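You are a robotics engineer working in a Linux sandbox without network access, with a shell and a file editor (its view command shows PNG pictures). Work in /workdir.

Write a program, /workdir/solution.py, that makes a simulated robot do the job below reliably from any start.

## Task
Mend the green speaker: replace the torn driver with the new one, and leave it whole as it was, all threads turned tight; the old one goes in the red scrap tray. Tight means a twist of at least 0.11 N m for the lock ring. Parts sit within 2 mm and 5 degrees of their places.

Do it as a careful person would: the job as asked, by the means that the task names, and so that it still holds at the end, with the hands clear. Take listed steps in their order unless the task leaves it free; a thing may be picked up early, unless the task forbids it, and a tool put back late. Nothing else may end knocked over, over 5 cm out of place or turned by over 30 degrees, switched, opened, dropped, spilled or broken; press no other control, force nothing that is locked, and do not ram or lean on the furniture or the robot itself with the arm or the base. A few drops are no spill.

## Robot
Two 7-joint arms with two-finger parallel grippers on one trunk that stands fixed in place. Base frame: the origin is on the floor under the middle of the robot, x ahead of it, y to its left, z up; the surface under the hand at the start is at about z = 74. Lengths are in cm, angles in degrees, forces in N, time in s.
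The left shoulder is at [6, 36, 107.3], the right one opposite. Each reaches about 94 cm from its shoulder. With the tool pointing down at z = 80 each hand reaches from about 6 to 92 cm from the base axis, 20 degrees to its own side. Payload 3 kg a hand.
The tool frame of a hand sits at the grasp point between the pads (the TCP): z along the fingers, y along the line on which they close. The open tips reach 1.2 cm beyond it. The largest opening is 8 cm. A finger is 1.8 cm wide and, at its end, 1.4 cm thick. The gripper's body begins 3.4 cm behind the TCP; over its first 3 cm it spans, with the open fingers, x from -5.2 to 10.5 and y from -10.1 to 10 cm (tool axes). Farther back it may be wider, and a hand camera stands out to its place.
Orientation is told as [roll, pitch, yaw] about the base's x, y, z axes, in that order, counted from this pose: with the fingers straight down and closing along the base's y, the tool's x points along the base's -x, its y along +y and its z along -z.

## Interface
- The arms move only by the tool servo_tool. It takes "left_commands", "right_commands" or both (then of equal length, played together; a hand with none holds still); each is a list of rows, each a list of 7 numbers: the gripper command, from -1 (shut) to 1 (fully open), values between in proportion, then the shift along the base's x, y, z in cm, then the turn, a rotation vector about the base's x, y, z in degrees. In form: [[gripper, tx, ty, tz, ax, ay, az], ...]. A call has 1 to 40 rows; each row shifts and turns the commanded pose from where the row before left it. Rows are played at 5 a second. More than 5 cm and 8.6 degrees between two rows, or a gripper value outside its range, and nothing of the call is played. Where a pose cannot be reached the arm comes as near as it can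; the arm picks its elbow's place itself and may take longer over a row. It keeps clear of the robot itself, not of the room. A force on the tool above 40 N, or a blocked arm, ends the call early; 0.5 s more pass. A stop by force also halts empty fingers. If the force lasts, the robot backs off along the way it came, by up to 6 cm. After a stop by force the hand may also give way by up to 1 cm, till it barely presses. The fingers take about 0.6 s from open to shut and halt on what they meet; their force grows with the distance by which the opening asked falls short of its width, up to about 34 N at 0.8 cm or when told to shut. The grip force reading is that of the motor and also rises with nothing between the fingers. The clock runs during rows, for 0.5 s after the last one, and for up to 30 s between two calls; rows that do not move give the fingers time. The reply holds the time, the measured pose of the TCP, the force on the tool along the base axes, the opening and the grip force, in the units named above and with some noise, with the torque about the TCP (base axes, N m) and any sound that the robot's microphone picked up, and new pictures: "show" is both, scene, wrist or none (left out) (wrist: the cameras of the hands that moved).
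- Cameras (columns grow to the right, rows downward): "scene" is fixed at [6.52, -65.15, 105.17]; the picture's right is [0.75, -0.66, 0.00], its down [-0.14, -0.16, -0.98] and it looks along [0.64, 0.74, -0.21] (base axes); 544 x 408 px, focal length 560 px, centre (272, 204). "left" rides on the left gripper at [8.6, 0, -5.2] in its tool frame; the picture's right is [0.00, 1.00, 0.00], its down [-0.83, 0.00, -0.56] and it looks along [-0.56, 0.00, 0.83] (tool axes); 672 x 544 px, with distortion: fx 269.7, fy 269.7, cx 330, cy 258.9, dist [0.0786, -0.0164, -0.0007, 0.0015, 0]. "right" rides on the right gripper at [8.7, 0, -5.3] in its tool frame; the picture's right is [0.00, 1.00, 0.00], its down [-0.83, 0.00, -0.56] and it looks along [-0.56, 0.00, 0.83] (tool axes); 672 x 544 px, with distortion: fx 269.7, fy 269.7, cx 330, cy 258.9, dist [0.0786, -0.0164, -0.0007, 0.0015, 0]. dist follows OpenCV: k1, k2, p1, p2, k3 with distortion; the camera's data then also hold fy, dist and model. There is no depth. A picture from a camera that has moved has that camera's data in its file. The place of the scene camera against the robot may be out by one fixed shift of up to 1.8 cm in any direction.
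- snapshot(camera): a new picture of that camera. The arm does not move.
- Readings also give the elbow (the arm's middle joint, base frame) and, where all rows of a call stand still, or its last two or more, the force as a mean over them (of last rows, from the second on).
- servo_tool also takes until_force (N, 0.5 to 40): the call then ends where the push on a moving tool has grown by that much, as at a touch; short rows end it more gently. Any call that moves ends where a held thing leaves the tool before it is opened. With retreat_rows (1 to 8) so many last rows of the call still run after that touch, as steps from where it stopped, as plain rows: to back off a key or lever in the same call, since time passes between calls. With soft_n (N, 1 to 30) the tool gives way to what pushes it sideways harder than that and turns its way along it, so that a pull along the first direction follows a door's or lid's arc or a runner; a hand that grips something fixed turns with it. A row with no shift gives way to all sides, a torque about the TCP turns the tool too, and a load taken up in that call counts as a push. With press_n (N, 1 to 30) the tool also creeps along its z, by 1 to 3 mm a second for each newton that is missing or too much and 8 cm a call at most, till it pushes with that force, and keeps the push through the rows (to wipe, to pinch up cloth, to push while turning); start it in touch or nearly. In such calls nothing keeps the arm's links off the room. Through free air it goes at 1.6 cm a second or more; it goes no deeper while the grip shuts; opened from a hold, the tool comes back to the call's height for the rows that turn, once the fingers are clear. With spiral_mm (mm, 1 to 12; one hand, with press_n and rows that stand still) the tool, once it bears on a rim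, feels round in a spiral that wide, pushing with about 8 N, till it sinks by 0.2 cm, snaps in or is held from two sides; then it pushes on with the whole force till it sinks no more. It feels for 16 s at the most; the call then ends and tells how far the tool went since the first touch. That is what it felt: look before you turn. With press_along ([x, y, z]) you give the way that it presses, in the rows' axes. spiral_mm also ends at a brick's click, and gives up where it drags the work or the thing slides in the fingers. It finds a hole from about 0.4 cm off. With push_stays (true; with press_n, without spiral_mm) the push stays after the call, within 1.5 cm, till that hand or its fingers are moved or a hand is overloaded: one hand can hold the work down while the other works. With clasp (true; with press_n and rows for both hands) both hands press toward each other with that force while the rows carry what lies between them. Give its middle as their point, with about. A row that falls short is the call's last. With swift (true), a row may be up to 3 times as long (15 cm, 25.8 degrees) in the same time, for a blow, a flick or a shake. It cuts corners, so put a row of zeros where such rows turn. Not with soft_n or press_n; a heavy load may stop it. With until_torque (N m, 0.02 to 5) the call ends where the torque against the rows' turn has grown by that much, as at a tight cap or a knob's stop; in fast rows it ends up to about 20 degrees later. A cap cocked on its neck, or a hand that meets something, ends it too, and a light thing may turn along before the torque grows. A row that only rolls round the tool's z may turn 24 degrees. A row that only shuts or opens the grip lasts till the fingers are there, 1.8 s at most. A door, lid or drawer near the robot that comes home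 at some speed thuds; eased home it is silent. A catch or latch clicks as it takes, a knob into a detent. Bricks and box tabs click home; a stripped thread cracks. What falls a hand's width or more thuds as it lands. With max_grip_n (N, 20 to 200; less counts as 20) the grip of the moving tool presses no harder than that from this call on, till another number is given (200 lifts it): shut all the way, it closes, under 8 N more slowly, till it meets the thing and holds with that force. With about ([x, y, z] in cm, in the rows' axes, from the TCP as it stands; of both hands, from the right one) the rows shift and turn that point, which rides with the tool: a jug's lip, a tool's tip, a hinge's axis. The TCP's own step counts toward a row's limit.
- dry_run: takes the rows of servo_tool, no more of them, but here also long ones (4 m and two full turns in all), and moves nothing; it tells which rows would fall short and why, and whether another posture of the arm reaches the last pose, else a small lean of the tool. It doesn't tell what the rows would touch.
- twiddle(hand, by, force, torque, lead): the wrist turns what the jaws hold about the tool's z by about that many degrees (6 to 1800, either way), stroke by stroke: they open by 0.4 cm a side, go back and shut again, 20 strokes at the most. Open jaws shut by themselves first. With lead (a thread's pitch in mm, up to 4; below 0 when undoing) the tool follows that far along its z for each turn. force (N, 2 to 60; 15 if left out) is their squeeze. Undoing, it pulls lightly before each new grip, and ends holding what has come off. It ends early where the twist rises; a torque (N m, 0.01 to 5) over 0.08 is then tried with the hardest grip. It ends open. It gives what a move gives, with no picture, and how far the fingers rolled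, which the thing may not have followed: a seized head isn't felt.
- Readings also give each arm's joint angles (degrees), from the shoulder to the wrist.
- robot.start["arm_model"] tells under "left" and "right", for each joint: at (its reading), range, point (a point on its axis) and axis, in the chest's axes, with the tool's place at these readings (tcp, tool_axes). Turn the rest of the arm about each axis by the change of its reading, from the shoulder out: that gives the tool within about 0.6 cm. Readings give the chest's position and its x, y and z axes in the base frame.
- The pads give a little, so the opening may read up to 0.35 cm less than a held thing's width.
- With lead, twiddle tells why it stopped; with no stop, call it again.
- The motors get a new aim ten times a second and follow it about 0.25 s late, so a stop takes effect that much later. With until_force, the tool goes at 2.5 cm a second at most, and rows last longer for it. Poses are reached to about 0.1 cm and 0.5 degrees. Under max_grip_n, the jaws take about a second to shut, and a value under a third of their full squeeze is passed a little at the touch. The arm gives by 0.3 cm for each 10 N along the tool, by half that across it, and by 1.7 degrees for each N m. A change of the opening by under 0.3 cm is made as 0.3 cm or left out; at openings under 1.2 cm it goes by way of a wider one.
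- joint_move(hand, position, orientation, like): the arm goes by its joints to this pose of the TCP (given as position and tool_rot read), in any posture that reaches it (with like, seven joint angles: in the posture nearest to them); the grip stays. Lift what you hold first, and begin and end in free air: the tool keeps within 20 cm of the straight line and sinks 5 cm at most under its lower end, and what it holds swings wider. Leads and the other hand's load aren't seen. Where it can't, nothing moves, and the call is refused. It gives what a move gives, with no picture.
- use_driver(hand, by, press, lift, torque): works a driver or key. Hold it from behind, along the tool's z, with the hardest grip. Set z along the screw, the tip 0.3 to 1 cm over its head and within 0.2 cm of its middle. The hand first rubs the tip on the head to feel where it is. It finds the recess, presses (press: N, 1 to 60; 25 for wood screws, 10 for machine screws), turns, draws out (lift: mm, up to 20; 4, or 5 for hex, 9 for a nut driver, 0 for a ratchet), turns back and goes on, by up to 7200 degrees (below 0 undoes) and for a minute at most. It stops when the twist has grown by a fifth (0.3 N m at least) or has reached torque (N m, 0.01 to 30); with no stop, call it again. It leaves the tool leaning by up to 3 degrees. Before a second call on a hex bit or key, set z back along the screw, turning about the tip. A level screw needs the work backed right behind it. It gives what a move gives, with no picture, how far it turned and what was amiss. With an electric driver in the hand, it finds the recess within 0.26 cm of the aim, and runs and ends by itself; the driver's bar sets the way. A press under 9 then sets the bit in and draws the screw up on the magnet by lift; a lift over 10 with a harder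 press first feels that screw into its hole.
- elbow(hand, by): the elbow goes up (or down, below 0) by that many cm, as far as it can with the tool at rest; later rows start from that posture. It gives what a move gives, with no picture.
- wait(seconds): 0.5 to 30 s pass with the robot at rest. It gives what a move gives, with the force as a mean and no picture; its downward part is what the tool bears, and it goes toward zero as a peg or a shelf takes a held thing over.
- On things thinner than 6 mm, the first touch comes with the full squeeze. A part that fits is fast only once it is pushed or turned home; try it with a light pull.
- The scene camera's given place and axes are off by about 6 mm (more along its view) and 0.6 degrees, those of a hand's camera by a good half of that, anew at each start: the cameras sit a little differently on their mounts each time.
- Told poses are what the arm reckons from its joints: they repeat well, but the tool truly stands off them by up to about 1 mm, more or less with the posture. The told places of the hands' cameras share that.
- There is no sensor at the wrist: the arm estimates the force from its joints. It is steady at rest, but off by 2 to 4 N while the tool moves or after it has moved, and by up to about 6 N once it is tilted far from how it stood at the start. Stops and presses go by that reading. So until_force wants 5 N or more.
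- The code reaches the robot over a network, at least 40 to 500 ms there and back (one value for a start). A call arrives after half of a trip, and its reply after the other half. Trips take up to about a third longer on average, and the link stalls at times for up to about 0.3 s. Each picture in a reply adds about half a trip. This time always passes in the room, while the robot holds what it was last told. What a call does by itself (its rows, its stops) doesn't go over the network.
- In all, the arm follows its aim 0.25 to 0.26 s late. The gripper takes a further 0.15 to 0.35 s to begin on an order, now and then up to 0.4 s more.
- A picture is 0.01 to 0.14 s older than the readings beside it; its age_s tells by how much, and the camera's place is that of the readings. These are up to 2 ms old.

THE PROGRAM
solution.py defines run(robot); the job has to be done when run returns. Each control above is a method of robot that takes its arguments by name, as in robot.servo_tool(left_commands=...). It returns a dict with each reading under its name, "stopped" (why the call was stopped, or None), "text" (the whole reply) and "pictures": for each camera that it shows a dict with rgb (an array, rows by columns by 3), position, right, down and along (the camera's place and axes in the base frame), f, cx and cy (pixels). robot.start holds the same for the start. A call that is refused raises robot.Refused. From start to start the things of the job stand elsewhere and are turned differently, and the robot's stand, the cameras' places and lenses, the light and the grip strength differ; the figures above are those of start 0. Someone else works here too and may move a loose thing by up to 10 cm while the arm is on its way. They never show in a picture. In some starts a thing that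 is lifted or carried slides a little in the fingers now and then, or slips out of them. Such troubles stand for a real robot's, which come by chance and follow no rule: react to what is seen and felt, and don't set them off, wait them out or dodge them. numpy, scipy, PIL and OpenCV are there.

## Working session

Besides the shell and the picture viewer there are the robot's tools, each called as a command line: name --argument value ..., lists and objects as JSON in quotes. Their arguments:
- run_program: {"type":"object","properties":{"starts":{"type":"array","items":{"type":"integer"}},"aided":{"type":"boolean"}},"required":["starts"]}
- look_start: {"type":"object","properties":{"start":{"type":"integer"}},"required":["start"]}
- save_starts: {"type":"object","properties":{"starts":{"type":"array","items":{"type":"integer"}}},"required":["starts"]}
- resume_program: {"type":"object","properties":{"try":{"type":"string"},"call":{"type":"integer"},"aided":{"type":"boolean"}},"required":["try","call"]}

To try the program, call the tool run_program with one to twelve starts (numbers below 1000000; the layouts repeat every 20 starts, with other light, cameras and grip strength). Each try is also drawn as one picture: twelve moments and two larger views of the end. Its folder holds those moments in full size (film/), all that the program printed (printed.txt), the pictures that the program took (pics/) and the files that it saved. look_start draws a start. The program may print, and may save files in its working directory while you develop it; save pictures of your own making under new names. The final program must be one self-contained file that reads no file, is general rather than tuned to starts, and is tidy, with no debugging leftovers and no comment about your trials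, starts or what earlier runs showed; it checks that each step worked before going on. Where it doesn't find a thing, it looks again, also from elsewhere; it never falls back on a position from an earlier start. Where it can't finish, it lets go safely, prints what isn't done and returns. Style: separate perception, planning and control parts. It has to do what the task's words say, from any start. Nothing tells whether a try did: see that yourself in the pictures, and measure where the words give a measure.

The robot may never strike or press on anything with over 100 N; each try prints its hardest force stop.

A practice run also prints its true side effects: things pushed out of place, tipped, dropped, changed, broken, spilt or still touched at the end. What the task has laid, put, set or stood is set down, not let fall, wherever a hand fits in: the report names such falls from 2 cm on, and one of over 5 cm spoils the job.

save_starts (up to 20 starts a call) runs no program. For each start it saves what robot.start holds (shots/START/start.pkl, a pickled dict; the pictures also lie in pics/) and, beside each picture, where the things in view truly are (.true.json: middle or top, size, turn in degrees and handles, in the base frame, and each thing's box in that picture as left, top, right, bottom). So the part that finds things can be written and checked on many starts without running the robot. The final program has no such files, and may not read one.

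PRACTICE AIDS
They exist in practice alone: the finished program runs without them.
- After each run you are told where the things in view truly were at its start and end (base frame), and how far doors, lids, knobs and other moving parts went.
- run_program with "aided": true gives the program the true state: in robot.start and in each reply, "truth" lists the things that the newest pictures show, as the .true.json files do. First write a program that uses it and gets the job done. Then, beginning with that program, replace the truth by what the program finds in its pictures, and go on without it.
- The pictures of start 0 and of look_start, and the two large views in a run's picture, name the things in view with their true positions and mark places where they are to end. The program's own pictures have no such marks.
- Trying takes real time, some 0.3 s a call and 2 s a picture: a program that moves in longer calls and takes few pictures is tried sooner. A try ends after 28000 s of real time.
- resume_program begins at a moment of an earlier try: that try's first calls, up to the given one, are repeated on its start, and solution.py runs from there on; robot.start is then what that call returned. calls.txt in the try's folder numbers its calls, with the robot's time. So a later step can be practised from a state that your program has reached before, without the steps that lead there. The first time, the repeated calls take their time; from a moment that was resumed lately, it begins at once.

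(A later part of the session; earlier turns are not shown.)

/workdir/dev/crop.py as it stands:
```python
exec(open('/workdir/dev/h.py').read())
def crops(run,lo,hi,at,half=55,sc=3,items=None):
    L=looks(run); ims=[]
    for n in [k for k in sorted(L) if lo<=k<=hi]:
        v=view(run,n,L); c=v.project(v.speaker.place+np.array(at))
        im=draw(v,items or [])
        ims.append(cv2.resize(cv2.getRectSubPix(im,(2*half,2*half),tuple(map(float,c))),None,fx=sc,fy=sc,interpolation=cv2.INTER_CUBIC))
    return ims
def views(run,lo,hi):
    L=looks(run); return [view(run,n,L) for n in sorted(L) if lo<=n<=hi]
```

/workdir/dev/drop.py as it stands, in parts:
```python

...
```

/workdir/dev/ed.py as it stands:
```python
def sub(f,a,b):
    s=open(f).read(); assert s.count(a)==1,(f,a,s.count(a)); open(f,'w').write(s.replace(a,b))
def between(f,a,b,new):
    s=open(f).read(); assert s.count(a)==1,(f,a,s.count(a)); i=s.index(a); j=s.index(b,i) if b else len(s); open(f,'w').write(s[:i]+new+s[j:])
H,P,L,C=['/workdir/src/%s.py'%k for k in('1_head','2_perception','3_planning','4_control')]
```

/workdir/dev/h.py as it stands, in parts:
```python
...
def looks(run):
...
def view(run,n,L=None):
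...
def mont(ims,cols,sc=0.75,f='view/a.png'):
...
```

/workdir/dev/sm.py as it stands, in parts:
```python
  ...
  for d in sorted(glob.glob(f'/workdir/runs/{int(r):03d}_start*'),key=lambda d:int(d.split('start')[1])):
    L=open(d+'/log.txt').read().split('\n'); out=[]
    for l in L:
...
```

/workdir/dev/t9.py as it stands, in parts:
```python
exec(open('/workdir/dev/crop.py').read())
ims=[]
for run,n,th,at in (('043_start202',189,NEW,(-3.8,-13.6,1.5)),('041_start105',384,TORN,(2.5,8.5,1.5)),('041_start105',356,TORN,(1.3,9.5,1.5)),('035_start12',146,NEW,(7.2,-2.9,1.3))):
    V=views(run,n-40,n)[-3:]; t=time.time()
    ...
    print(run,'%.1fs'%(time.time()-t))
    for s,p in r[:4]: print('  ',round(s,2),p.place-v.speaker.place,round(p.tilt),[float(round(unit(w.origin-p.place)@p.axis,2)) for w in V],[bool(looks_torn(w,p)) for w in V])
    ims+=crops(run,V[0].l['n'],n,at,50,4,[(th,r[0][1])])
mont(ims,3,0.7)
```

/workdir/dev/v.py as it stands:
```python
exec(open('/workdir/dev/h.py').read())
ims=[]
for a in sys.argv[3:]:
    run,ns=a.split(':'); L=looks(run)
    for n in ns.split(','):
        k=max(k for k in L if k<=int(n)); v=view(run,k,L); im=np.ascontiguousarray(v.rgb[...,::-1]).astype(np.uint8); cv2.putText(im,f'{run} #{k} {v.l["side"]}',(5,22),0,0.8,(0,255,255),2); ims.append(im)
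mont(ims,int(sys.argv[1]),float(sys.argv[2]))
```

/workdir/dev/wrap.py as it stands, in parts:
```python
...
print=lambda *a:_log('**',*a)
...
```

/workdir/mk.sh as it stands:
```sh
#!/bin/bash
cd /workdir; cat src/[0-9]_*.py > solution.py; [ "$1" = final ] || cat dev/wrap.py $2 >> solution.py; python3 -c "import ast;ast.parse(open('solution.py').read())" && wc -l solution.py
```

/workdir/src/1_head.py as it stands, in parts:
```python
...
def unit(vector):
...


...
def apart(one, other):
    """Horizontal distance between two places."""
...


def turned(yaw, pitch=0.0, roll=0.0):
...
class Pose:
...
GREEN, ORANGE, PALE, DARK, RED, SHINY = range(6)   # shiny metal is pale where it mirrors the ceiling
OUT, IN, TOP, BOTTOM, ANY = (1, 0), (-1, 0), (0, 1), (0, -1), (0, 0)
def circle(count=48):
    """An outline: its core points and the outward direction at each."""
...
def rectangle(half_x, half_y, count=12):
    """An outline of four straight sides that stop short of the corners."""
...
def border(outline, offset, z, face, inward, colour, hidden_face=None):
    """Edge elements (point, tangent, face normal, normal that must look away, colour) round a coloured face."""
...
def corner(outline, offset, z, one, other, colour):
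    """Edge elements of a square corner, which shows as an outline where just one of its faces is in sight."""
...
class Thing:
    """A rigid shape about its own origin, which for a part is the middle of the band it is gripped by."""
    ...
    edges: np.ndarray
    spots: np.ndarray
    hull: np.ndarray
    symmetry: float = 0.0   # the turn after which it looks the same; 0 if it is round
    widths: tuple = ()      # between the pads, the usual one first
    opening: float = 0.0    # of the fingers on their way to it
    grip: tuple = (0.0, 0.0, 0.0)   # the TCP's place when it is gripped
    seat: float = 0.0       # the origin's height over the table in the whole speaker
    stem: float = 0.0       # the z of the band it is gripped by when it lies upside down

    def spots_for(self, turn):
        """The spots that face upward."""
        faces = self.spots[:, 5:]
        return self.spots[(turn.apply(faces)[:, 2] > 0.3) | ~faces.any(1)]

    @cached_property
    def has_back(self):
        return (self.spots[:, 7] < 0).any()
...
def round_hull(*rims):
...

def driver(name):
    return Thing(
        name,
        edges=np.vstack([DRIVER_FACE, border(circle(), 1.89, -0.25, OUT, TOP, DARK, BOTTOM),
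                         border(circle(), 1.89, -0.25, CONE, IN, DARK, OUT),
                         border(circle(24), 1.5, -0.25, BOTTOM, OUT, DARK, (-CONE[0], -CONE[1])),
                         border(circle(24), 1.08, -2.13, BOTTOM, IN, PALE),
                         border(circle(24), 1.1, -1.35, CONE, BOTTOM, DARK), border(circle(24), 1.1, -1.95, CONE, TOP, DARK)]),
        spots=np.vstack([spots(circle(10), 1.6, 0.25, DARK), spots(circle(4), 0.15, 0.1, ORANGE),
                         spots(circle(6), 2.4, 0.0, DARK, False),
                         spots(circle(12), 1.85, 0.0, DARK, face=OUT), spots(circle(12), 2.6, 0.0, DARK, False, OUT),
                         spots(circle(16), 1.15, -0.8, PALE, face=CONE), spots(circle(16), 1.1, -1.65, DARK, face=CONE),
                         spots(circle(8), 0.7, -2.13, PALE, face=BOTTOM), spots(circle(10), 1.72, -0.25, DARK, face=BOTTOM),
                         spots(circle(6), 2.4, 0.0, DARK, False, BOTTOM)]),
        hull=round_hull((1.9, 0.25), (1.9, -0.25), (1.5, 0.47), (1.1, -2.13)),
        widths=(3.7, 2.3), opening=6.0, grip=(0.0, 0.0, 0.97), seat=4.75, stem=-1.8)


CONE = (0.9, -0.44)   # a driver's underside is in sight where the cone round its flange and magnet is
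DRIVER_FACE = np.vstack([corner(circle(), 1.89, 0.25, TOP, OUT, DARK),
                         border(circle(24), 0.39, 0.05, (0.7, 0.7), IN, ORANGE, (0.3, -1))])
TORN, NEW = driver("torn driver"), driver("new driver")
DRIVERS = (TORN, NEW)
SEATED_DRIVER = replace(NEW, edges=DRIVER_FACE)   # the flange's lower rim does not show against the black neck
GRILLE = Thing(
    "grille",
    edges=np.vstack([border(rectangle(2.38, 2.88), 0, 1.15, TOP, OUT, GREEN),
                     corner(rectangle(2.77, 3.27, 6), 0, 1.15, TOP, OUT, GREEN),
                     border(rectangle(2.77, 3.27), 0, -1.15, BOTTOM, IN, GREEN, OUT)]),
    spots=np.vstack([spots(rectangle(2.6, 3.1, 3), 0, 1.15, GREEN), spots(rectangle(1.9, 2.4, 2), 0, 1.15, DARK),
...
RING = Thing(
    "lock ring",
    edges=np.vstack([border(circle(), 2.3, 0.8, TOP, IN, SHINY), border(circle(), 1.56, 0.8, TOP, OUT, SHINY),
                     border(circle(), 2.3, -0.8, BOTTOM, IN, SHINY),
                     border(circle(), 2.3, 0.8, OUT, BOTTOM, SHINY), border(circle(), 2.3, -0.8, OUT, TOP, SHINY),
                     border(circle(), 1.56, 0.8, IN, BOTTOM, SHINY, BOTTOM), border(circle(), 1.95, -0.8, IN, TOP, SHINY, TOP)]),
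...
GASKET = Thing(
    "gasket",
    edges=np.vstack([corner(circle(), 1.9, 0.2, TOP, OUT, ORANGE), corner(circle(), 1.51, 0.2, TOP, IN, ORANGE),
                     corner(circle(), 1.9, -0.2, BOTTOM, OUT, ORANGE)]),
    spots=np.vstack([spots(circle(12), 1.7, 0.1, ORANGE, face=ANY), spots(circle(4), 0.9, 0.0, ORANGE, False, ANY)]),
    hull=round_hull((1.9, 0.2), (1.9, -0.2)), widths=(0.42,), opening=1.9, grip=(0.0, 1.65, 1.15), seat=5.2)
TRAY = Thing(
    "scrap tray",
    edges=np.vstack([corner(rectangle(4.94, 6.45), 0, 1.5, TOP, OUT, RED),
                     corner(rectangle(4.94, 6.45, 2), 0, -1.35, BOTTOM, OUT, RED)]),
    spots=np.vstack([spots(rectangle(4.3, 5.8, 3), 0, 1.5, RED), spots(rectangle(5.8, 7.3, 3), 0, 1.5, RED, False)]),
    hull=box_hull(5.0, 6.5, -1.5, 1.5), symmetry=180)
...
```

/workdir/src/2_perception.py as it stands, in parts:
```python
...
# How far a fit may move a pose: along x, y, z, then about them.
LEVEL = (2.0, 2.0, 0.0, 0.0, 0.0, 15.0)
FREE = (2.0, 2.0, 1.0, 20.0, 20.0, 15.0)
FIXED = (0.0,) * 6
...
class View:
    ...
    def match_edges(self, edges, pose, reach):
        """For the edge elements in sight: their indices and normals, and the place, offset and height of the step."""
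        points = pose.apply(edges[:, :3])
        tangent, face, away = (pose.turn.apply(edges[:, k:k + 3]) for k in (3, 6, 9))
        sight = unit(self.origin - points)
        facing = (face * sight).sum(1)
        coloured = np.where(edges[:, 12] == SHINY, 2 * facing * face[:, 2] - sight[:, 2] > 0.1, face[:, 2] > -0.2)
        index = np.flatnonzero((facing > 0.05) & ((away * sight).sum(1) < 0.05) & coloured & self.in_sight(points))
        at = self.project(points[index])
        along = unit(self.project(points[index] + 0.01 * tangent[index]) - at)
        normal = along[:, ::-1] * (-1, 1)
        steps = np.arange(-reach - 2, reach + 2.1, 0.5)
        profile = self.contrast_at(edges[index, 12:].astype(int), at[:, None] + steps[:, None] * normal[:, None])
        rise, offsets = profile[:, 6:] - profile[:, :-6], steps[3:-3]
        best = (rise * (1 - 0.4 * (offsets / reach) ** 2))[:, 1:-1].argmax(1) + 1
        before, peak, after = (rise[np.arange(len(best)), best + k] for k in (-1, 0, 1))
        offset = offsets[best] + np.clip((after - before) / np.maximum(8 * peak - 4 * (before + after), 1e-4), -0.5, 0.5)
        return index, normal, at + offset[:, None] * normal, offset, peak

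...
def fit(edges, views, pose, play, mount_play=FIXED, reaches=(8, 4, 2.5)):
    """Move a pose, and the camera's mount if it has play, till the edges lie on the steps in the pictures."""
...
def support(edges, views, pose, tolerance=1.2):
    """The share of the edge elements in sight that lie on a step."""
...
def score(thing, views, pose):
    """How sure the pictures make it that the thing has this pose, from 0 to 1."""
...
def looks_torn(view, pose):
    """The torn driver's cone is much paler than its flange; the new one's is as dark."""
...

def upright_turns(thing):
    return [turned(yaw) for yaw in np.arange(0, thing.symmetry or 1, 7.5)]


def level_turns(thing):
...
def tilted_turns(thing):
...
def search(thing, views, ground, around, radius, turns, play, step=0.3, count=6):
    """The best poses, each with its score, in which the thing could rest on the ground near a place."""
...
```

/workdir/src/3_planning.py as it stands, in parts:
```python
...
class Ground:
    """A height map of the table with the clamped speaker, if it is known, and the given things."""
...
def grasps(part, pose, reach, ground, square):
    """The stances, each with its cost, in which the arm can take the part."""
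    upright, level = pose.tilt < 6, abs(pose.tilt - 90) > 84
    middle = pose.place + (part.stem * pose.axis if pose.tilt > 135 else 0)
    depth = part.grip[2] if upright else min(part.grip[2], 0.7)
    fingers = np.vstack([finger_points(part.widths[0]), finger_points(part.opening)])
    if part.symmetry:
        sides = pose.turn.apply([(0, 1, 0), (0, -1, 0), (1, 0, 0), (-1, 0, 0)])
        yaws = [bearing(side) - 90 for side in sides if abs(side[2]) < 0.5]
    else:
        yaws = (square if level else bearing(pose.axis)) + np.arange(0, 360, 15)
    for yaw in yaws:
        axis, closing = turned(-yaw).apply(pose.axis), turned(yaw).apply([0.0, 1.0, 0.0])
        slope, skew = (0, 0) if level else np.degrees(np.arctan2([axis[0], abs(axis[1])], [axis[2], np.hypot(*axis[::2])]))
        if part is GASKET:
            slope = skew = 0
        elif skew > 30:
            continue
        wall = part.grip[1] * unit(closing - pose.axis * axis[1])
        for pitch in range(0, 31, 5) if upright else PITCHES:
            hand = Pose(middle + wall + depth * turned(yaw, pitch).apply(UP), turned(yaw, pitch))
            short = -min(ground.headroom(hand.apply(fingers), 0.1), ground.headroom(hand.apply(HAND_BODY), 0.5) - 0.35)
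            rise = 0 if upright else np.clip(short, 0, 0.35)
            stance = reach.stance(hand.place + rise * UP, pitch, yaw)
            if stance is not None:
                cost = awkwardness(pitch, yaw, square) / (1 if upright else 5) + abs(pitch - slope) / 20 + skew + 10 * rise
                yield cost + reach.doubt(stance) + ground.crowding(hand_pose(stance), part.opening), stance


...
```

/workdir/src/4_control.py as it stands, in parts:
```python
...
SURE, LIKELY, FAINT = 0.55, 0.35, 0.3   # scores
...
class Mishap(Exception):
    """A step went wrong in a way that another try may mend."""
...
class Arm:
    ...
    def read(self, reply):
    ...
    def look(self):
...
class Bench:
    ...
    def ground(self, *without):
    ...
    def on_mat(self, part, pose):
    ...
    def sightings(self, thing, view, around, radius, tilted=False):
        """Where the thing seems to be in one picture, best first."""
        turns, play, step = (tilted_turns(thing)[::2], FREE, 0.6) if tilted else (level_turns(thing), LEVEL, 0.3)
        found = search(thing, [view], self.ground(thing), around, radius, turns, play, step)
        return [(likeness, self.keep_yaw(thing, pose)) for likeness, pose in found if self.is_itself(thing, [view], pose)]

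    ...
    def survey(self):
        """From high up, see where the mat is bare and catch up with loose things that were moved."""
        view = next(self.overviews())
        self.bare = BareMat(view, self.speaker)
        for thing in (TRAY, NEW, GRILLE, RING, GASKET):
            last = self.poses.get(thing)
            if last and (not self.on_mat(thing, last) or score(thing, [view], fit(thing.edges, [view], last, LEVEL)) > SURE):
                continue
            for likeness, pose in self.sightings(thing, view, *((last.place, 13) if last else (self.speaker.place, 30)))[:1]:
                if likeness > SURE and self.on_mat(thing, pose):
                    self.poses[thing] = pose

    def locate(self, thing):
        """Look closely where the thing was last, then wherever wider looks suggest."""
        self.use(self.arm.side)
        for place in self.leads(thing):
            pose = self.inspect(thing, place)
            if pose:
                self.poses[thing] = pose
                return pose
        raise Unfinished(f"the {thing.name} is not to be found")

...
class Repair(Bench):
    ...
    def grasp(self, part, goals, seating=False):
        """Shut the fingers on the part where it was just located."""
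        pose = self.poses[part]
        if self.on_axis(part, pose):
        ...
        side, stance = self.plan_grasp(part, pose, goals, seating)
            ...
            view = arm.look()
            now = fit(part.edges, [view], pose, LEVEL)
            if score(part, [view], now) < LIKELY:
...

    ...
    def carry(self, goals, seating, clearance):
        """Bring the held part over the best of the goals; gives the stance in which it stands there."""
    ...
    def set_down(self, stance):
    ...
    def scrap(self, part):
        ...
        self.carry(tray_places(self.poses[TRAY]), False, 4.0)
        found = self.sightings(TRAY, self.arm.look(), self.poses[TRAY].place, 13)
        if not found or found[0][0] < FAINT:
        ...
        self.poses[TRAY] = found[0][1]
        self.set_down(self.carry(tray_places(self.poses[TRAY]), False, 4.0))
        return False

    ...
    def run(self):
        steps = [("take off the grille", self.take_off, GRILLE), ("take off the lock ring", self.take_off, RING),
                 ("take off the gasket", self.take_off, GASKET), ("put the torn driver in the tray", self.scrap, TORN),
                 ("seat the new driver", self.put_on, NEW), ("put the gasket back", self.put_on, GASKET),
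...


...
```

View /workdir/view/a.png

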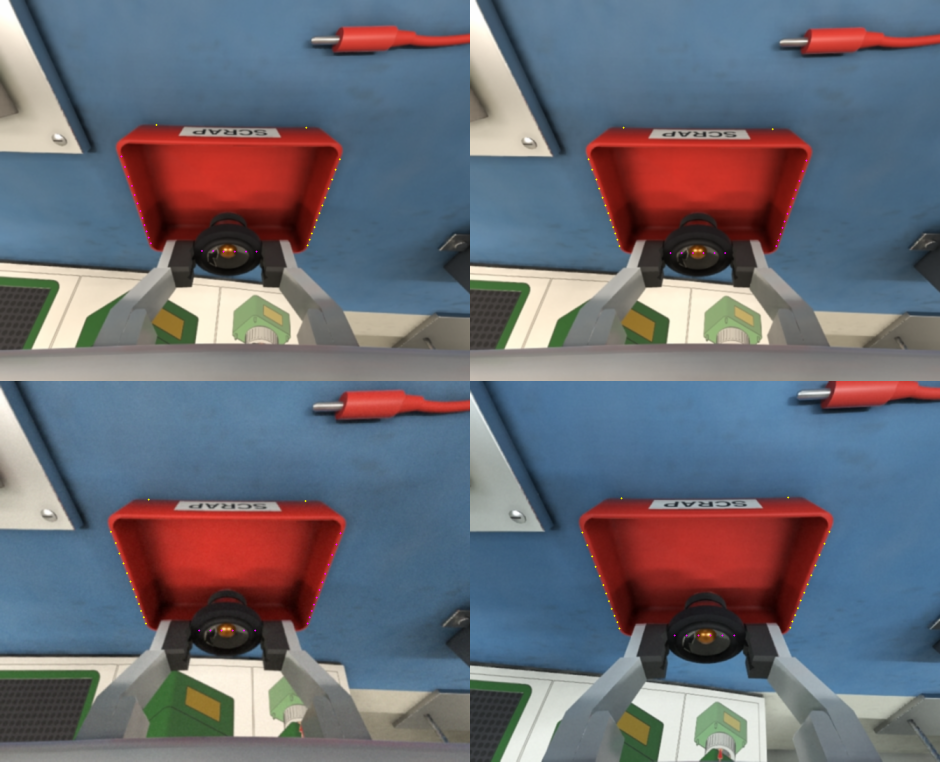

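```bash
cd /workdir; cat > dev/x1.py <<'EOF'
exec(open('/workdir/dev/crop.py').read())
A=[];B=[]
for d in sorted(glob.glob('runs/04[234]_*')):
    run=d[5:]; L=looks(run)
    for n,l in L.items():
        if l['load']=='torn driver': v=view(run,n,L); A.append(v)
    ns=[int(l.split()[1][1:]) for l in open(d+'/log.txt') if 'inspect scrap' in l]; B.append(view(run,ns[-1],L))
for hx,hy,z,zb,nb,db in ((4.94,6.45,1.5,-1.35,2,0),(5,6.5,1.5,-1.35,2,0),(5,6.5,1.5,-1.35,6,0),(5,6.5,1.4,-1.35,6,0),(5,6.5,1.4,-1.2,6,0),(5,6.5,1.4,-1.5,6,0),(5,6.5,1.3,-1.35,6,0),(5.05,6.55,1.4,-1.35,6,0),(5,6.5,1.4,-1.35,6,0.1)):
    T=replace(TRAY,edges=np.vstack([corner(rectangle(hx,hy),0,z,TOP,OUT,RED),corner(rectangle(hx-db,hy-db,nb),0,zb,BOTTOM,OUT,RED)]))
    out=[]
    for S in (A,B):
        r=[]
        for v in S:
            p0=Pose(v.speaker.place+(8,17,1.5),turned(0)); p=fit(T.edges,[v],p0,LEVEL); r.append((score(T,[v],p),apart(p.place,p0.place)))
        r=np.array(r); out.append('%s %s'%(np.percentile(r[:,0],[0,20,50]),np.percentile(r[:,1],[50,100])))
    print(hx,hy,z,zb,nb,db,*out)
EOF
python3 dev/x1.py
```

```text
4.94 6.45 1.5 -1.35 2 0 [0.37 0.42 0.67] [0.12 0.32] [0.68 0.79 0.93] [0.13 0.25]
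5 6.5 1.5 -1.35 2 0 [0.41 0.42 0.47] [0.17 0.38] [0.93 0.95 0.95] [0.17 0.23]
5 6.5 1.5 -1.35 6 0 [0.42 0.45 0.51] [0.13 0.34] [0.85 0.86 0.91] [0.18 0.24]
5 6.5 1.4 -1.35 6 0 [0.45 0.47 0.67] [0.11 0.32] [0.88 0.96 1.  ] [0.18 0.29]
5 6.5 1.4 -1.2 6 0 [0.45 0.47 0.69] [0.09 0.29] [0.88 0.97 1.  ] [0.18 0.29]
5 6.5 1.4 -1.5 6 0 [0.47 0.47 0.62] [0.17 0.4 ] [0.86 0.96 1.  ] [0.18 0.3 ]
5 6.5 1.3 -1.35 6 0 [0.33 0.46 0.47] [0.14 0.32] [0.62 0.91 0.95] [0.16 0.32]
5.05 6.55 1.4 -1.35 6 0 [0.42 0.47 0.72] [0.16 0.38] [0.74 0.85 0.86] [0.2  0.27]
5 6.5 1.4 -1.35 6 0.1 [0.45 0.47 0.65] [0.1  0.26] [0.86 0.93 1.  ] [0.19 0.26]
```

```bash
cd /workdir; sed -i 's/corner(rectangle(4.94, 6.45), 0, 1.5, TOP, OUT, RED)/corner(rectangle(5.0, 6.5), 0, 1.4, TOP, OUT, RED)/; s/corner(rectangle(4.94, 6.45, 2), 0, -1.35, BOTTOM/corner(rectangle(5.0, 6.5, 6), 0, -1.25, BOTTOM/' src/1_head.py; sed -i '/^for hx,hy/,$d' dev/x1.py; cat >> dev/x1.py <<'EOF'
for S in (A,B):
  for zp in (0,0.3):
    r=[]
    for v in S:
        g=Ground(v.speaker.place,v.speaker,[(t,p) for t,p in v.poses.items() if t not in (TORN,TRAY)])
        p0=Pose(v.speaker.place+(8,17,1.5),turned(0)); s,p=search(TRAY,[v],g,p0.place,13,level_turns(TRAY),(2,2,zp,0,0,15))[0]; r.append((s,apart(p.place,p0.place),(p.place-p0.place)[2]))
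    print(np.array(r).T); 
print([v.l['side'][0] for v in A])
EOF
python3 dev/x1.py
```

```text
[[ 0.42  0.71  0.62  0.71  0.47  0.79  0.49  0.79  0.79  0.77  0.7   0.47  0.47  0.71]
 [ 0.9   0.06  0.06  0.26  0.26  0.02  0.72  0.12  0.29  0.3   0.06  0.07  0.05  0.28]
 [ 0.    0.    0.    0.    0.   -0.    0.    0.    0.    0.   -0.   -0.   -0.    0.  ]]
[[ 0.67  0.58  0.59  0.77  0.77  0.64  0.67  0.79  0.79  0.79  0.7   0.79  0.79  0.79]
 [ 0.88  0.03  0.06  0.26  0.2   0.78  0.71  0.12  0.28  0.3   0.06  0.04  0.06  0.27]
 [ 0.07  0.07 -0.02  0.04  0.15  0.01 -0.05  0.03  0.04  0.03 -0.    0.15  0.15  0.05]]
[[ 1.    0.96  0.9   1.    1.    1.    1.    1.    1.    1.    0.95  1.    1.  ]
 [ 0.18  0.06  0.02  0.23  0.18  0.07  0.06  0.07  0.27  0.29  0.01  0.21  0.26]
 [ 0.    0.    0.    0.    0.   -0.    0.    0.    0.    0.   -0.   -0.    0.  ]]
[[ 1.    0.96  0.9   1.    1.    1.    1.    1.    1.    1.    0.93  1.    1.  ]
 [ 0.18  0.1   0.02  0.22  0.19  0.07  0.06  0.08  0.28  0.29  0.04  0.16  0.25]
 [ 0.05  0.22 -0.03  0.05  0.1  -0.01  0.03  0.03 -0.01  0.01  0.03  0.14  0.02]]
['l', 'r', 'r', 'l', 'l', 'r', 'r', 'l', 'l', 'l', 'r', 'l', 'l', 'l']
```

```bash
cd /workdir; cat > dev/x1.py <<'EOF'
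exec(open('/workdir/dev/ed.py').read())
sub(P,"LEVEL = (2.0, 2.0, 0.0, 0.0, 0.0, 15.0)\n","")
sub(P,"def upright_turns(thing):",'''def level_play(thing):
    """The play of a thing that stands level; the tray is so wide that its height has to take up errors of scale."""
    return 2.0, 2.0, 0.3 * (thing is TRAY), 0.0, 0.0, 15.0


def upright_turns(thing):''')
sub(C,"        turns, play, step = (tilted_turns(thing)[::2], FREE, 0.6) if tilted else (level_turns(thing), LEVEL, 0.3)\n        found = search(thing, [view], self.ground(thing), around, radius, turns, play, step)\n",
"        how = (tilted_turns(thing)[::2], FREE, 0.6) if tilted else (level_turns(thing), level_play(thing), 0.3)\n        found = search(thing, [view], self.ground(thing), around, radius, *how)\n")
sub(C,"now = fit(part.edges, [view], pose, LEVEL)","now = fit(part.edges, [view], pose, level_play(part))")
between(C,"        for thing in (TRAY, NEW, GRILLE, RING, GASKET):","    def locate(",'''        for thing in (TRAY, NEW, GRILLE, RING, GASKET):
            if thing not in self.poses or self.on_mat(thing, self.poses[thing]):
                self.catch_up(thing, view)

    def catch_up(self, thing, view):
        """Whether the picture shows the thing on the mat, where it was or where someone has moved it."""
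        last = self.poses.get(thing)
        if last and score(thing, [view], fit(thing.edges, [view], last, level_play(thing))) > SURE:
            return True
        for likeness, pose in self.sightings(thing, view, *((last.place, 13) if last else (self.speaker.place, 30)))[:1]:
            if likeness > SURE and self.on_mat(thing, pose):
                self.poses[thing] = pose
                return True
        return False

''')
between(C,"        found = self.sightings(TRAY, self.arm.look()","        self.set_down(self.carry(tray_places",'''        if not self.catch_up(TRAY, self.arm.look()):
            self.survey()
''')
EOF
python3 dev/x1.py; ./mk.sh dev; grep -n LEVEL src/*.py | grep -v FINGER_LEVELS; sed -i '1a LEVEL=(2.,2.,0.,0.,0.,15.)' dev/h.py; sed -n '/def scrap/,/return False/p' src/4_control.py
```

```text
1419 solution.py
    def scrap(self, part):
        pose = self.locate(part)
        if TRAY not in self.poses or not self.on_axis(part, pose):
            self.locate(TRAY)
        if self.in_tray(pose):
            return True
        self.survey()
        self.grasp(part, tray_places(self.poses[TRAY]))
        self.carry(tray_places(self.poses[TRAY]), False, 4.0)
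        if not self.catch_up(TRAY, self.arm.look()):
            self.survey()
        self.set_down(self.carry(tray_places(self.poses[TRAY]), False, 4.0))
        return False
```

```bash
cd /workdir; cat > dev/x1.py <<'EOF'
exec(open('/workdir/dev/ed.py').read())
sub(C,"        if not self.catch_up(TRAY, self.arm.look()):\n            self.survey()\n","        if not self.catch_up(TRAY, self.arm.look(), LIKELY):\n            raise Mishap(\"the tray is no longer under the hand\")\n")
sub(C,"def catch_up(self, thing, view):","def catch_up(self, thing, view, enough=SURE):")
sub(C,"level_play(thing))) > SURE:","level_play(thing))) > enough:")
sub(C,"            if likeness > SURE and self.on_mat(thing, pose):\n                self.poses[thing] = pose\n                return True","            if likeness > enough and self.on_mat(thing, pose):\n                self.poses[thing] = pose\n                return True")
EOF
python3 dev/x1.py; ./mk.sh dev dev/drop.py
```

```text
1444 solution.py
```

run_program --starts '[102,105,106,109]' --aided true

```text
start 102: the program ran to its end; ended at 354 s after 163 calls; force stops 0; side effects: none; picture: runs/045_start102/film.png
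truly, at the start (base frame, cm): new driver middle [58.5, -14.8, 75.3], turned -70.0 degrees; green grille middle [64.5, 2.0, 79.0], turned -90.0 degrees; scrap top [72.5, 19.0, 74.4], turned -90.0 degrees; red plug middle [59.0, 26.0, 74.5], turned 180.0 degrees; red plug middle [55.0, 25.2, 74.5], turned 180.0 degrees; red plug middle [63.0, 25.6, 74.5], turned 180.0 degrees; red scrap tray middle [72.5, 19.0, 75.5], turned -90.0 degrees; red audio lead middle [55.0, 40.6, 74.2]; red audio lead middle [59.0, 41.4, 74.2]; red audio lead middle [63.0, 41.0, 74.2]
truly, at the end (base frame, cm): new driver middle [58.5, -14.8, 75.3], turned -70.0 degrees; orange gasket middle [64.8, -5.5, 75.0], turned 141.0 degrees; lock ring middle [55.6, -2.0, 74.8], turned 89.0 degrees; green grille middle [55.6, 8.7, 75.1], turned 15.0 degrees; torn driver middle [64.5, 2.0, 77.9], turned -91.0 degrees; scrap top [72.5, 19.0, 74.4], turned -90.0 degrees; red plug middle [55.0, 56.0, 74.5], turned 0.0 degrees; red audio lead middle [55.0, 40.6, 74.2]; slim white plug middle [53.0, 62.0, 74.4], turned 180.0 degrees; red audio lead middle [59.0, 41.4, 74.2]; red plug middle [59.0, 56.8, 74.5], turned 0.0 degrees; slim white plug middle [57.0, 61.4, 74.4], turned 180.0 degrees; red audio lead middle [63.0, 41.0, 74.2]; red plug middle [63.0, 56.4, 74.5], turned 0.0 degrees; slim white plug middle [61.0, 61.8, 74.4], turned 180.0 degrees; red plug middle [55.0, 25.2, 74.5], turned 180.0 degrees

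start 105: the program ran to its end; ended at 818 s after 402 calls; force stops 0; side effects: none; picture: runs/045_start105/film.png
truly, at the start (base frame, cm): new driver middle [61.1, -24.0, 75.3], turned 161.0 degrees; green grille middle [59.5, -8.0, 79.0], turned -90.0 degrees; scrap top [67.5, 9.0, 74.4], turned -90.0 degrees; red plug middle [58.0, 15.6, 74.5], turned 180.0 degrees; red scrap tray middle [67.5, 9.0, 75.5], turned -90.0 degrees; red plug middle [54.0, 16.0, 74.5], turned 180.0 degrees; red plug middle [50.0, 15.2, 74.5], turned 180.0 degrees; red audio lead middle [58.0, 31.0, 74.2]; red audio lead middle [54.0, 31.4, 74.2]; red audio lead middle [50.0, 30.6, 74.2]; leaflet middle [93.9, -0.3, 87.3], turned -99.0 degrees; red plug middle [58.0, 46.4, 74.5], turned 0.0 degrees
truly, at the end (base frame, cm): new driver middle [61.1, -24.0, 75.3], turned 161.0 degrees; orange gasket middle [52.5, -5.8, 74.2], turned -32.0 degrees; lock ring middle [50.5, -18.9, 74.8], turned 90.0 degrees; green grille middle [50.1, 1.5, 75.1], turned -85.0 degrees; torn driver middle [62.3, -1.5, 76.3], turned 80.0 degrees; scrap top [67.5, 9.1, 74.4], turned -90.0 degrees; slim white plug middle [48.0, 52.0, 74.4], turned 180.0 degrees; red plug middle [50.0, 46.0, 74.5], turned 0.0 degrees; slim white plug middle [52.0, 51.4, 74.4], turned 180.0 degrees; red plug middle [54.0, 46.8, 74.5], turned 0.0 degrees; slim white plug middle [56.0, 51.8, 74.4], turned 180.0 degrees; red plug middle [58.0, 46.4, 74.5], turned 0.0 degrees; red audio lead middle [50.0, 30.6, 74.2]; red audio lead middle [54.0, 31.4, 74.2]; red audio lead middle [58.0, 31.0, 74.2]

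start 106: the program ran to its end; ended at 701 s after 295 calls; force stops 1, the hardest at 40 N; side effects: none; picture: runs/045_start106/film.png
truly, at the start (base frame, cm): new driver middle [63.4, -9.2, 75.3], turned 41.0 degrees; green grille middle [59.5, 7.0, 79.0], turned -90.0 degrees; scrap top [67.5, 24.0, 74.4], turned -90.0 degrees; red plug middle [58.0, 30.6, 74.5], turned -180.0 degrees; red plug middle [54.0, 31.0, 74.5], turned -180.0 degrees; red scrap tray middle [67.5, 24.0, 75.5], turned -90.0 degrees; red plug middle [50.0, 30.2, 74.5], turned -180.0 degrees; red audio lead middle [58.0, 46.0, 74.2]; red audio lead middle [54.0, 46.4, 74.2]; red audio lead middle [50.0, 45.6, 74.2]; leaflet middle [90.8, 16.7, 87.3], turned -82.0 degrees; red plug middle [58.0, 61.4, 74.5], turned 0.0 degrees; red plug middle [54.0, 61.8, 74.5], turned 0.0 degrees; red plug middle [50.0, 61.0, 74.5], turned 0.0 degrees; slim white plug middle [56.0, 66.8, 74.4], turned -180.0 degrees; slim white plug middle [52.0, 66.4, 74.4], turned -180.0 degrees
truly, at the end (base frame, cm): new driver middle [63.4, -9.2, 75.3], turned 41.0 degrees; orange gasket middle [53.3, -9.5, 74.2], turned 51.0 degrees; lock ring middle [49.4, 16.7, 74.8], turned -102.0 degrees; green grille middle [49.5, 7.1, 75.1], turned -90.0 degrees; torn driver middle [56.2, 17.3, 75.3], turned -78.0 degrees; scrap top [67.6, 24.2, 74.4], turned -90.0 degrees; red audio lead middle [50.0, 45.6, 74.2]; red audio lead middle [54.0, 46.4, 74.2]; red plug middle [50.0, 61.0, 74.5], turned 0.0 degrees; red audio lead middle [58.0, 46.0, 74.2]; red plug middle [54.0, 61.8, 74.5], turned 0.0 degrees; red plug middle [50.0, 30.2, 74.5], turned -180.0 degrees; slim white plug middle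 [48.0, 67.0, 74.4], turned -180.0 degrees; slim white plug middle [52.0, 66.4, 74.4], turned -180.0 degrees; red plug middle [54.0, 31.0, 74.5], turned -180.0 degrees; red plug middle [58.0, 61.4, 74.5], turned 0.0 degrees

start 109: the program ran to its end; ended at 380 s after 173 calls; force stops 0; side effects: none; picture: runs/045_start109/film.png
truly, at the start (base frame, cm): new driver middle [61.1, -18.8, 75.3], turned 45.0 degrees; green grille middle [64.5, -8.0, 79.0], turned -90.0 degrees; scrap top [72.5, 9.0, 74.4], turned -90.0 degrees; red plug middle [59.0, 16.0, 74.5], turned 180.0 degrees; red plug middle [63.0, 15.6, 74.5], turned 180.0 degrees; red plug middle [55.0, 15.2, 74.5], turned 180.0 degrees; red scrap tray middle [72.5, 9.0, 75.5], turned -90.0 degrees; red audio lead middle [63.0, 31.0, 74.2]; red audio lead middle [55.0, 30.6, 74.2]; red audio lead middle [59.0, 31.4, 74.2]
truly, at the end (base frame, cm): new driver middle [61.1, -18.8, 75.3], turned 46.0 degrees; orange gasket middle [61.3, -6.7, 76.9], turned -90.0 degrees; lock ring middle [55.5, -5.9, 74.8], turned 90.0 degrees; green grille middle [55.9, -16.7, 75.1], turned 102.0 degrees; torn driver middle [64.5, -8.0, 77.9], turned -90.0 degrees; scrap top [72.5, 9.0, 74.4], turned -90.0 degrees; red audio lead middle [55.0, 30.6, 74.2]; red audio lead middle [59.0, 31.4, 74.2]; red audio lead middle [63.0, 31.0, 74.2]
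```

```bash
cd /workdir; python3 dev/sm.py 45
```

```text
045_start102 FAIL 354s tw  snap  #31 DROP grille (-7.49,0.03,8.21)(0,-0,0); #41 grille (-8.23,0.27,1.19) t180 y-178 s0.93 | true (0.0,0.1,7.7) t0; #76 grille (-10.03,-10.74,2.76) t90 y-5 s1.00 | true (-10.0,-10.7,2.8) t90; #146 DROP gasket (0.56,-6.40,7.60)(-0,-0,-0); #157 gasket (0.34,-7.48,0.97) t25 y-1 s0.87 | true (0.3,-7.5,1.0) t154; #159 Stopped: no hand can get at the gasket. Not done: take off the gasket, put the torn driver in the tray, sea
045_start105 FAIL 818s tw  snap  #84 DROP gasket (-6.75,0.83,7.68)(0,0,0); #106 DROP torn driver (2.67,5.72,8.49)(-0,0,0); #117 torn driver (4.52,5.47,1.45) t179 y66 s0.47 | true (4.5,5.5,2.3) t180; #128 torn driver: SLIP; #141 torn driver (4.02,5.56,1.44) t179 y175 s0.43 | true (4.0,5.6,2.3) t180; #155 torn driver: SLIP; #167 torn driver (4.11,5.60,1.43) t179 y-175 s0.48 | true (4.1,5.6,2.3) t180; #178 torn driver: SLIP; #191 torn driver None | true (4.0,5.5,2.3) t180; #206 torn driver (4.05,5.50,1.43) t179 y174 s0.47 | true (4.0,5.5,2.3) t180; #217 torn driver: SLIP; #229 torn driver (4.07,5.71,1.43) t179 y-175 s0.43 | true (4.1,5.7,2.3) t180; #239 torn driver: SLIP; #252 torn driver (3.99,5.61,1.43) t178 y178 s0.41 | true (4.0,5.6,2.3) t180; #265 torn driver: SLIP; #277 torn driver (3.92,5.70,1.43) t179 y57 s0.45 | true (3.9,5.7,2.3) t180; #292 torn driver: SLIP; #304 torn driver (3.84,6.00,1.43) t179 y175 s0.43 | true (3.8,6.0,2.3) t180; #315 torn driver: SLIP; #327 torn driver (3.73,5.95,1.42) t178 y177 s0.45 | true (3.7,6.0,2.3) t180; #341 torn driver: SLIP; #354 torn driver (3.50,6.13,1.45) t179 y-173 s0.44 | true (3.5,6.1,2.3) t180; #368 torn driver: SLIP; #380 torn driver (3.28,6.28,1.43) t178 y-175 s0.42 | true (3.3,6.3,2.3) t180; #395 torn driver: SLIP; #397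 Stopped: 12 tries with the torn driver have failed. Not done: put the torn driver in the tray, seat the new
045_start106 FAIL 700s tw  snap L #61 DROP lock ring (-6.22,-7.31,8.21)(0,-0,0); #72 lock ring (-8.08,-7.70,0.81) t179 y29 s0.92 | true (-8.1,-7.7,0.8) t180; #102 lock ring (-10.54,-13.91,2.31) t90 y83 s0.87 | true (-10.5,-13.9,2.3) t90; #119 lock ring: SLIP; #144 DROP gasket (-7.80,-7.78,7.57)(0,0,0); #157 gasket (-5.43,-6.27,0.84) t21 y-6 s0.86 | true (-5.4,-6.2,0.9) t21; #173 gasket: stopped in row 2 (right hand): the force on the tool passed its limit at 40 N (the readings are fro; #215 DROP torn driver (2.72,5.71,8.49)(0,0,-0); #226 torn driver (-0.19,11.27,0.58) t180 y-58 s0.46 | true (0.0,0.0,6.7) t0; #238 torn driver: SLIP; #250 torn driver (-0.92,11.14,0.61) t178 y-176 s0.43 | true (-0.9,11.3,1.3) t180; #261 torn driver: SLIP; #273 torn driver None | true (-3.3,10.3,1.3) t180; #284 torn driver None | true (-3.3,10.3,1.3) t180; #292 Stopped: the torn driver is not to be found. Not done: put the torn driver in the tray, seat the new driver
045_start109 FAIL 380s tw  snap L #33 DROP grille (-9.99,0.01,8.23)(-0,-0,-0); #45 grille (-12.60,0.08,1.13) t180 y-0 s0.90 | true (-12.6,0.1,1.1) t180; #77 grille (-9.12,12.35,2.75) t90 y-35 s1.00 | true (-9.1,12.4,2.8) t90; #157 DROP gasket (-4.43,6.55,7.63)(0,0,-0); #168 gasket (-3.26,1.31,2.84) t76 y-2 s0.89 | true (-3.2,1.3,2.9) t76; #170 Stopped: no hand can get at the gasket. Not done: take off the gasket, put the torn driver in the tray, sea
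```

```bash
cd /workdir; grep -h "grasp torn" runs/045_start10[56]/log.txt | cut -c1-110; sed -n '/#157/,/#190/p' runs/045_start106/log.txt | cut -c1-200;  sed -n '/#102 /,/#125/p' runs/045_start106/log.txt | cut -c1-160; python3 dev/v.py 3 0.62 045_start102:152,157 045_start109:165 045_start106:273,155,226
```

```text
229 #104   grasp torn driver right (0.04,0.01,5.69)(-0,-0,0) gap 3.65 hold (-0.04,-0.00,-0.97)
274 #127   grasp torn driver right (4.95,5.52,4.24)(0,30,0) gap 2.3 hold (1.02,-0.00,-2.63)
326 #154   grasp torn driver right (4.46,5.98,4.20)(-0,30,45) gap 2.33 hold (0.86,0.00,-2.69)
373 #177   grasp torn driver right (4.44,5.93,4.08)(0,30,45) gap 2.38 hold (0.91,-0.00,-2.53)
456 #216   grasp torn driver right (4.37,5.61,3.86)(0,30,15) gap 2.54 hold (0.94,-0.00,-2.27)
500 #238   grasp torn driver right (4.29,6.02,3.95)(-0,30,45) gap 2.47 hold (0.94,-0.00,-2.37)
551 #264   grasp torn driver right (4.37,5.96,4.09)(0,30,45) gap 2.4 hold (0.88,0.00,-2.56)
601 #291   grasp torn driver right (4.30,6.00,3.97)(0,30,30) gap 2.47 hold (0.85,-0.00,-2.44)
649 #314   grasp torn driver right (4.10,6.29,3.93)(-0,30,45) gap 2.47 hold (0.92,-0.00,-2.36)
699 #340   grasp torn driver right (4.02,6.24,3.91)(0,30,30) gap 2.5 hold (0.90,-0.00,-2.35)
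751 #367   grasp torn driver right (3.85,6.45,4.08)(0,30,30) gap 2.4 hold (0.90,-0.00,-2.52)
802 #394   grasp torn driver right (3.59,6.57,4.04)(0,30,30) gap 2.42 hold (0.94,-0.00,-2.47)
495 #213   grasp torn driver left (0.00,-0.03,5.66)(-0,0,-0) gap 3.75 hold (-0.00,0.00,-0.98)
550 #237   grasp torn driver left (0.09,11.27,3.11)(0,25,0) gap 2.41 hold (0.80,-0.00,-2.42)
605 #260   grasp torn driver left (-0.57,11.23,3.16)(0,25,15) gap 2.38 hold (0.76,0.00,-2.46)
377 #157 inspect gasket (-5.43,-6.27,0.84) t21 y-6 s0.86 | true (-5.4,-6.2,0.9) t21
410 #172   grasp gasket right (-5.11,-7.23,2.21)(0,20,217) gap 0.45 hold (0.17,-0.97,-1.40)
411 #173    ~ servo_t ['stopped in row 2 (right hand): the force on the tool passed its limit at 40 N (the readings are from after the stop); the commanded pose is now the me'] (-0,1,-0)
411 #173 ** gasket: stopped in row 2 (right hand): the force on the tool passed its limit at 40 N (the readings are from after the stop); the commanded pose is now the measured one; trying again
436 #183   let go (-6.19,-14.98,1.92)(-0,-0,0)
443 #188 inspect gasket (-6.19,-16.57,0.20) t0 y-37 s0.94 | true (-6.2,-16.5,0.2) t0
452 #193 inspect torn driver (0.02,0.04,4.68) t2 y0 s0.94 | true (0.0,0.1,3.9) t0
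483 #208 calibrate left (59.48,6.89,74.10) y0.1 mount (0.12,0.10,0.07,-0.01,0.05,-0.05)
495 #213   grasp torn driver left (0.00,-0.03,5.66)(-0,0,-0) gap 3.75 hold (-0.00,0.00,-0.98)
499 #215 ** DROP torn driver (2.72,5.71,8.49)(0,0,-0)
499 #215 ** torn driver: test drop; trying again
519 #226 inspect torn driver (-0.19,11.27,0.58) t180 y-58 s0.46 | true (0.0,0.0,6.7) t0
530 #229 inspect scrap tray (8.02,16.95,1.59) t0 y-180 s0.88 | true (8.0,17.0,1.5) t0
550 #237   grasp torn driver left (0.09,11.27,3.11)(0,25,0) gap 2.41 hold (0.80,-0.00,-2.42)
551 #238    ~ servo_t ['stopped in row 3 (left hand): the held thing left the tool; the commanded pose is now the measured one'] (1,-0,1)
551 #238 ** torn driver: stopped in row 3 (left hand): the held thing left the tool; the commanded pose is now the measured one; trying again
574 #250 inspect torn driver (-0.92,11.14,0.61) t178 y-176 s0.43 | true (-0.9,11.3,1.3) t180
584 #252 inspect scrap tray (8.02,16.96,1.60) t0 y-180 s0.88 | true (8.1,17.2,1.5) t0
605 #260   grasp torn driver left (-0.57,11.23,3.16)(0,25,15) gap 2.38 hold (0.76,0.00,-2.46)
606 #261    ~ servo_t ['stopped in row 3 (left hand): the held thing left the tool; the commanded pose is now the measured one'] (1,0,1)
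606 #261 ** torn driver: stopped in row 3 (left hand): the held thing left the tool; the commanded pose is now the measured one; trying again
629 #273 inspect torn driver None | true (-3.3,10.3,1.3) t180
657 #284 inspect torn driver None | true (-3.3,10.3,1.3) t180
688 #292 ** Stopped: the torn driver is not to be found. Not done: put the torn driver in the tray, seat the new driver, put the gasket back, screw the lock ring tight, snap the grille on.
700 #295 cpu 75
256 #102 inspect lock ring (-10.54,-13.91,2.31) t90 y83 s0.87 | true (-10.5,-13.9,2.3) t90
289 #113   grasp lock ring right (-11.10,-13.91,2.73)(0,55,180) gap 4.48 hold (0.02,0.00,-0.70)
307 #119    ~ servo_t ['stopped in row 4 (right hand): the held thing left the tool; the commanded pose is now the measured one'] (-0,2,1)
307 #119 ** lock ring: stopped in row 4 (right hand): the held thing left the tool; the commanded pose is now the measured one; trying again
316 #125 inspect lock ring (-6.42,10.25,0.80) t0 y-0 s1.00 | true (-6.4,10.3,0.8) t0
```

View /workdir/view/a.png

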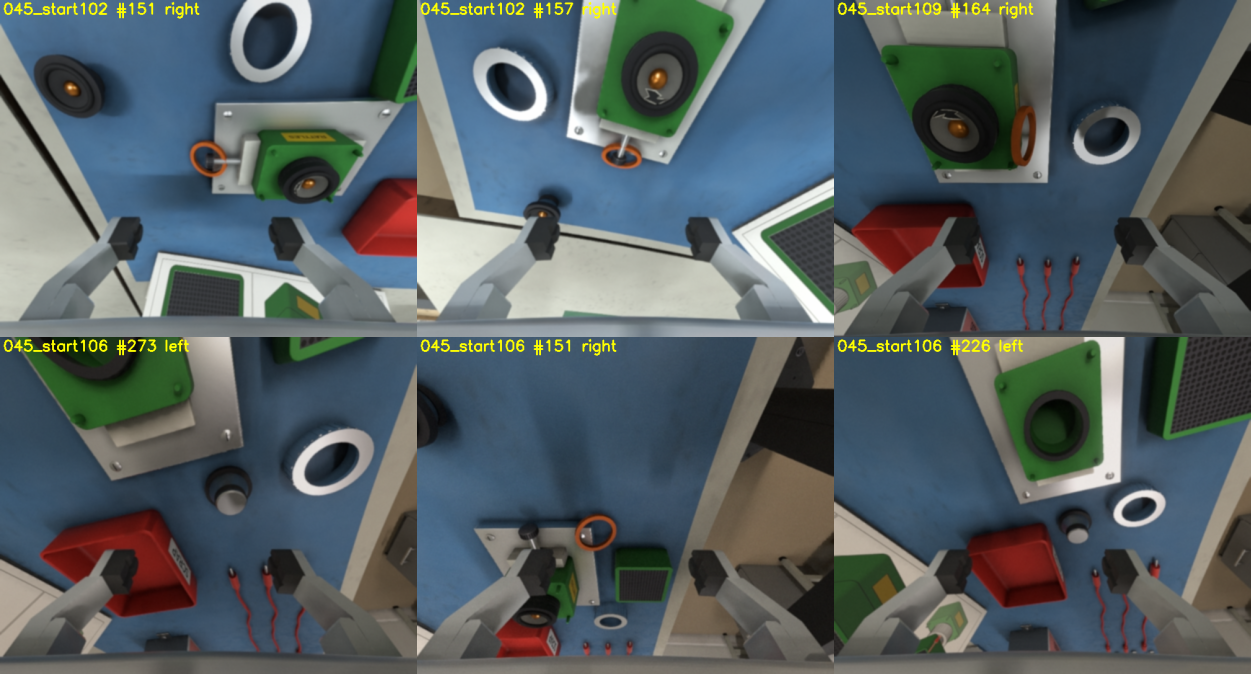

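```bash
cd /workdir; cat > dev/x1.py <<'EOF'
exec(open('/workdir/dev/ed.py').read())
between(H,'def driver(name):','TORN, NEW = ','''def driver(name):
    return Thing(
        name,
        edges=np.vstack([DRIVER_FACE,
                         border(circle(), 1.89, -0.25, OUT, TOP, DARK, BOTTOM),
                         border(circle(), 1.89, -0.25, CONE, IN, DARK, OUT),
                         border(circle(24), 1.5, -0.25, CONE, BOTTOM, SHINY, TOP),
                         border(circle(24), 1.1, -1.35, CONE, TOP, SHINY),
                         border(circle(24), 1.1, -1.95, OUT, BOTTOM, SHINY, (-CONE[0], -CONE[1])),
                         border(circle(24), 1.08, -2.13, BOTTOM, IN, PALE)]),
        spots=np.vstack([spots(circle(10), 1.6, 0.25, DARK),
                         spots(circle(4), 0.15, 0.1, ORANGE),
                         spots(circle(6), 2.4, 0.0, DARK, False),
                         spots(circle(12), 1.85, 0.0, DARK, face=OUT),
                         spots(circle(12), 2.6, 0.0, DARK, False, OUT),
                         spots(circle(16), 1.15, -0.8, PALE, face=(0.9, -0.25)),
                         spots(circle(16), 1.1, -1.65, DARK, face=(0.9, -0.25)),
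                         spots(circle(8), 0.7, -2.13, PALE, face=BOTTOM),
                         spots(circle(10), 1.72, -0.25, DARK, face=BOTTOM),
                         spots(circle(6), 2.4, 0.0, DARK, False, BOTTOM)]),
        hull=round_hull((1.9, 0.25), (1.9, -0.25), (1.5, 0.47), (1.1, -2.13)),
        widths=(3.7,), opening=6.0, grip=(0.0, 0.0, 0.97), seat=4.75)


CONE = (0.9, -0.44)   # a driver's underside is in sight where the cone round its flange and magnet is
DRIVER_FACE = np.vstack([corner(circle(), 1.89, 0.25, TOP, OUT, DARK),
                         border(circle(24), 0.39, 0.05, (0.7, 0.7), IN, ORANGE, (0.3, -1))])
''')
sub(H,"    stem: float = 0.0       # the z of the band it is gripped by when it lies upside down\n","")
sub(L,"    middle = pose.place + (part.stem * pose.axis if pose.tilt > 135 else 0)\n","")
sub(L,"Pose(middle + wall","Pose(pose.place + wall")
sub(P,"np.where(edges[:, 12] == SHINY, 2 * facing * face[:, 2] - sight[:, 2] > 0.1, face[:, 2] > -0.2)","np.where(edges[:, 12] == SHINY, 2 * facing * face[:, 2] - sight[:, 2] > 0.1, face[:, 2] > -0.2)")
sub('dev/t9.py',"(7.2,-2.9,1.3))):","(7.2,-2.9,1.3)),('045_start106',273,TORN,(-3.3,10.3,1.3)),('045_start105',191,TORN,(4,5.5,2.3))):")
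sub('dev/t9.py',"    for s,p in r[:4]: print('  ',round(s,2),p.place-v.speaker.place,round(p.tilt),[float(round(unit(w.origin-p.place)@p.axis,2)) for w in V],[bool(looks_torn(w,p)) for w in V])","    print('  ',[(round(float(s),2),round(p.tilt)) for s,p in r[:5]],r[0][1].place-v.speaker.place,'support %.2f'%support(th.edges,V,r[0][1]))")
sub('dev/t9.py',"mont(ims,3,0.7)","mont(ims,6,0.52)")
EOF
python3 dev/x1.py; python3 dev/t9.py
```

```text
043_start202 7.8s
   [(0.47, 67), (0.42, 67), (0.41, 65), (0.18, 113), (0.15, 91)] [ -3.25 -13.13   1.84] support 0.63
041_start105 7.5s
   [(0.51, 67), (0.48, 65), (0.22, 74), (0.13, 103), (0.11, 110)] [2.72 9.23 1.9 ] support 0.66
041_start105 8.1s
   [(0.48, 67), (0.47, 67), (0.46, 67), (0.17, 37), (0.15, 11)] [0.65 9.77 1.86] support 0.62
035_start12 7.2s
   [(0.84, 179), (0.13, 49), (0.13, 99), (0.1, 86), (0.09, 74)] [ 7.25 -2.86  0.39] support 0.94
045_start106 8.4s
   [(0.06, 80), (0.04, 97), (0.04, 77), (0.04, 85), (0.04, 97)] [-2.41  8.75  1.82] support 0.09
045_start105 7.7s
   [(0.68, 179), (0.11, 68), (0.1, 73), (0.09, 79), (0.07, 79)] [4.04 5.51 1.42] support 0.81
```

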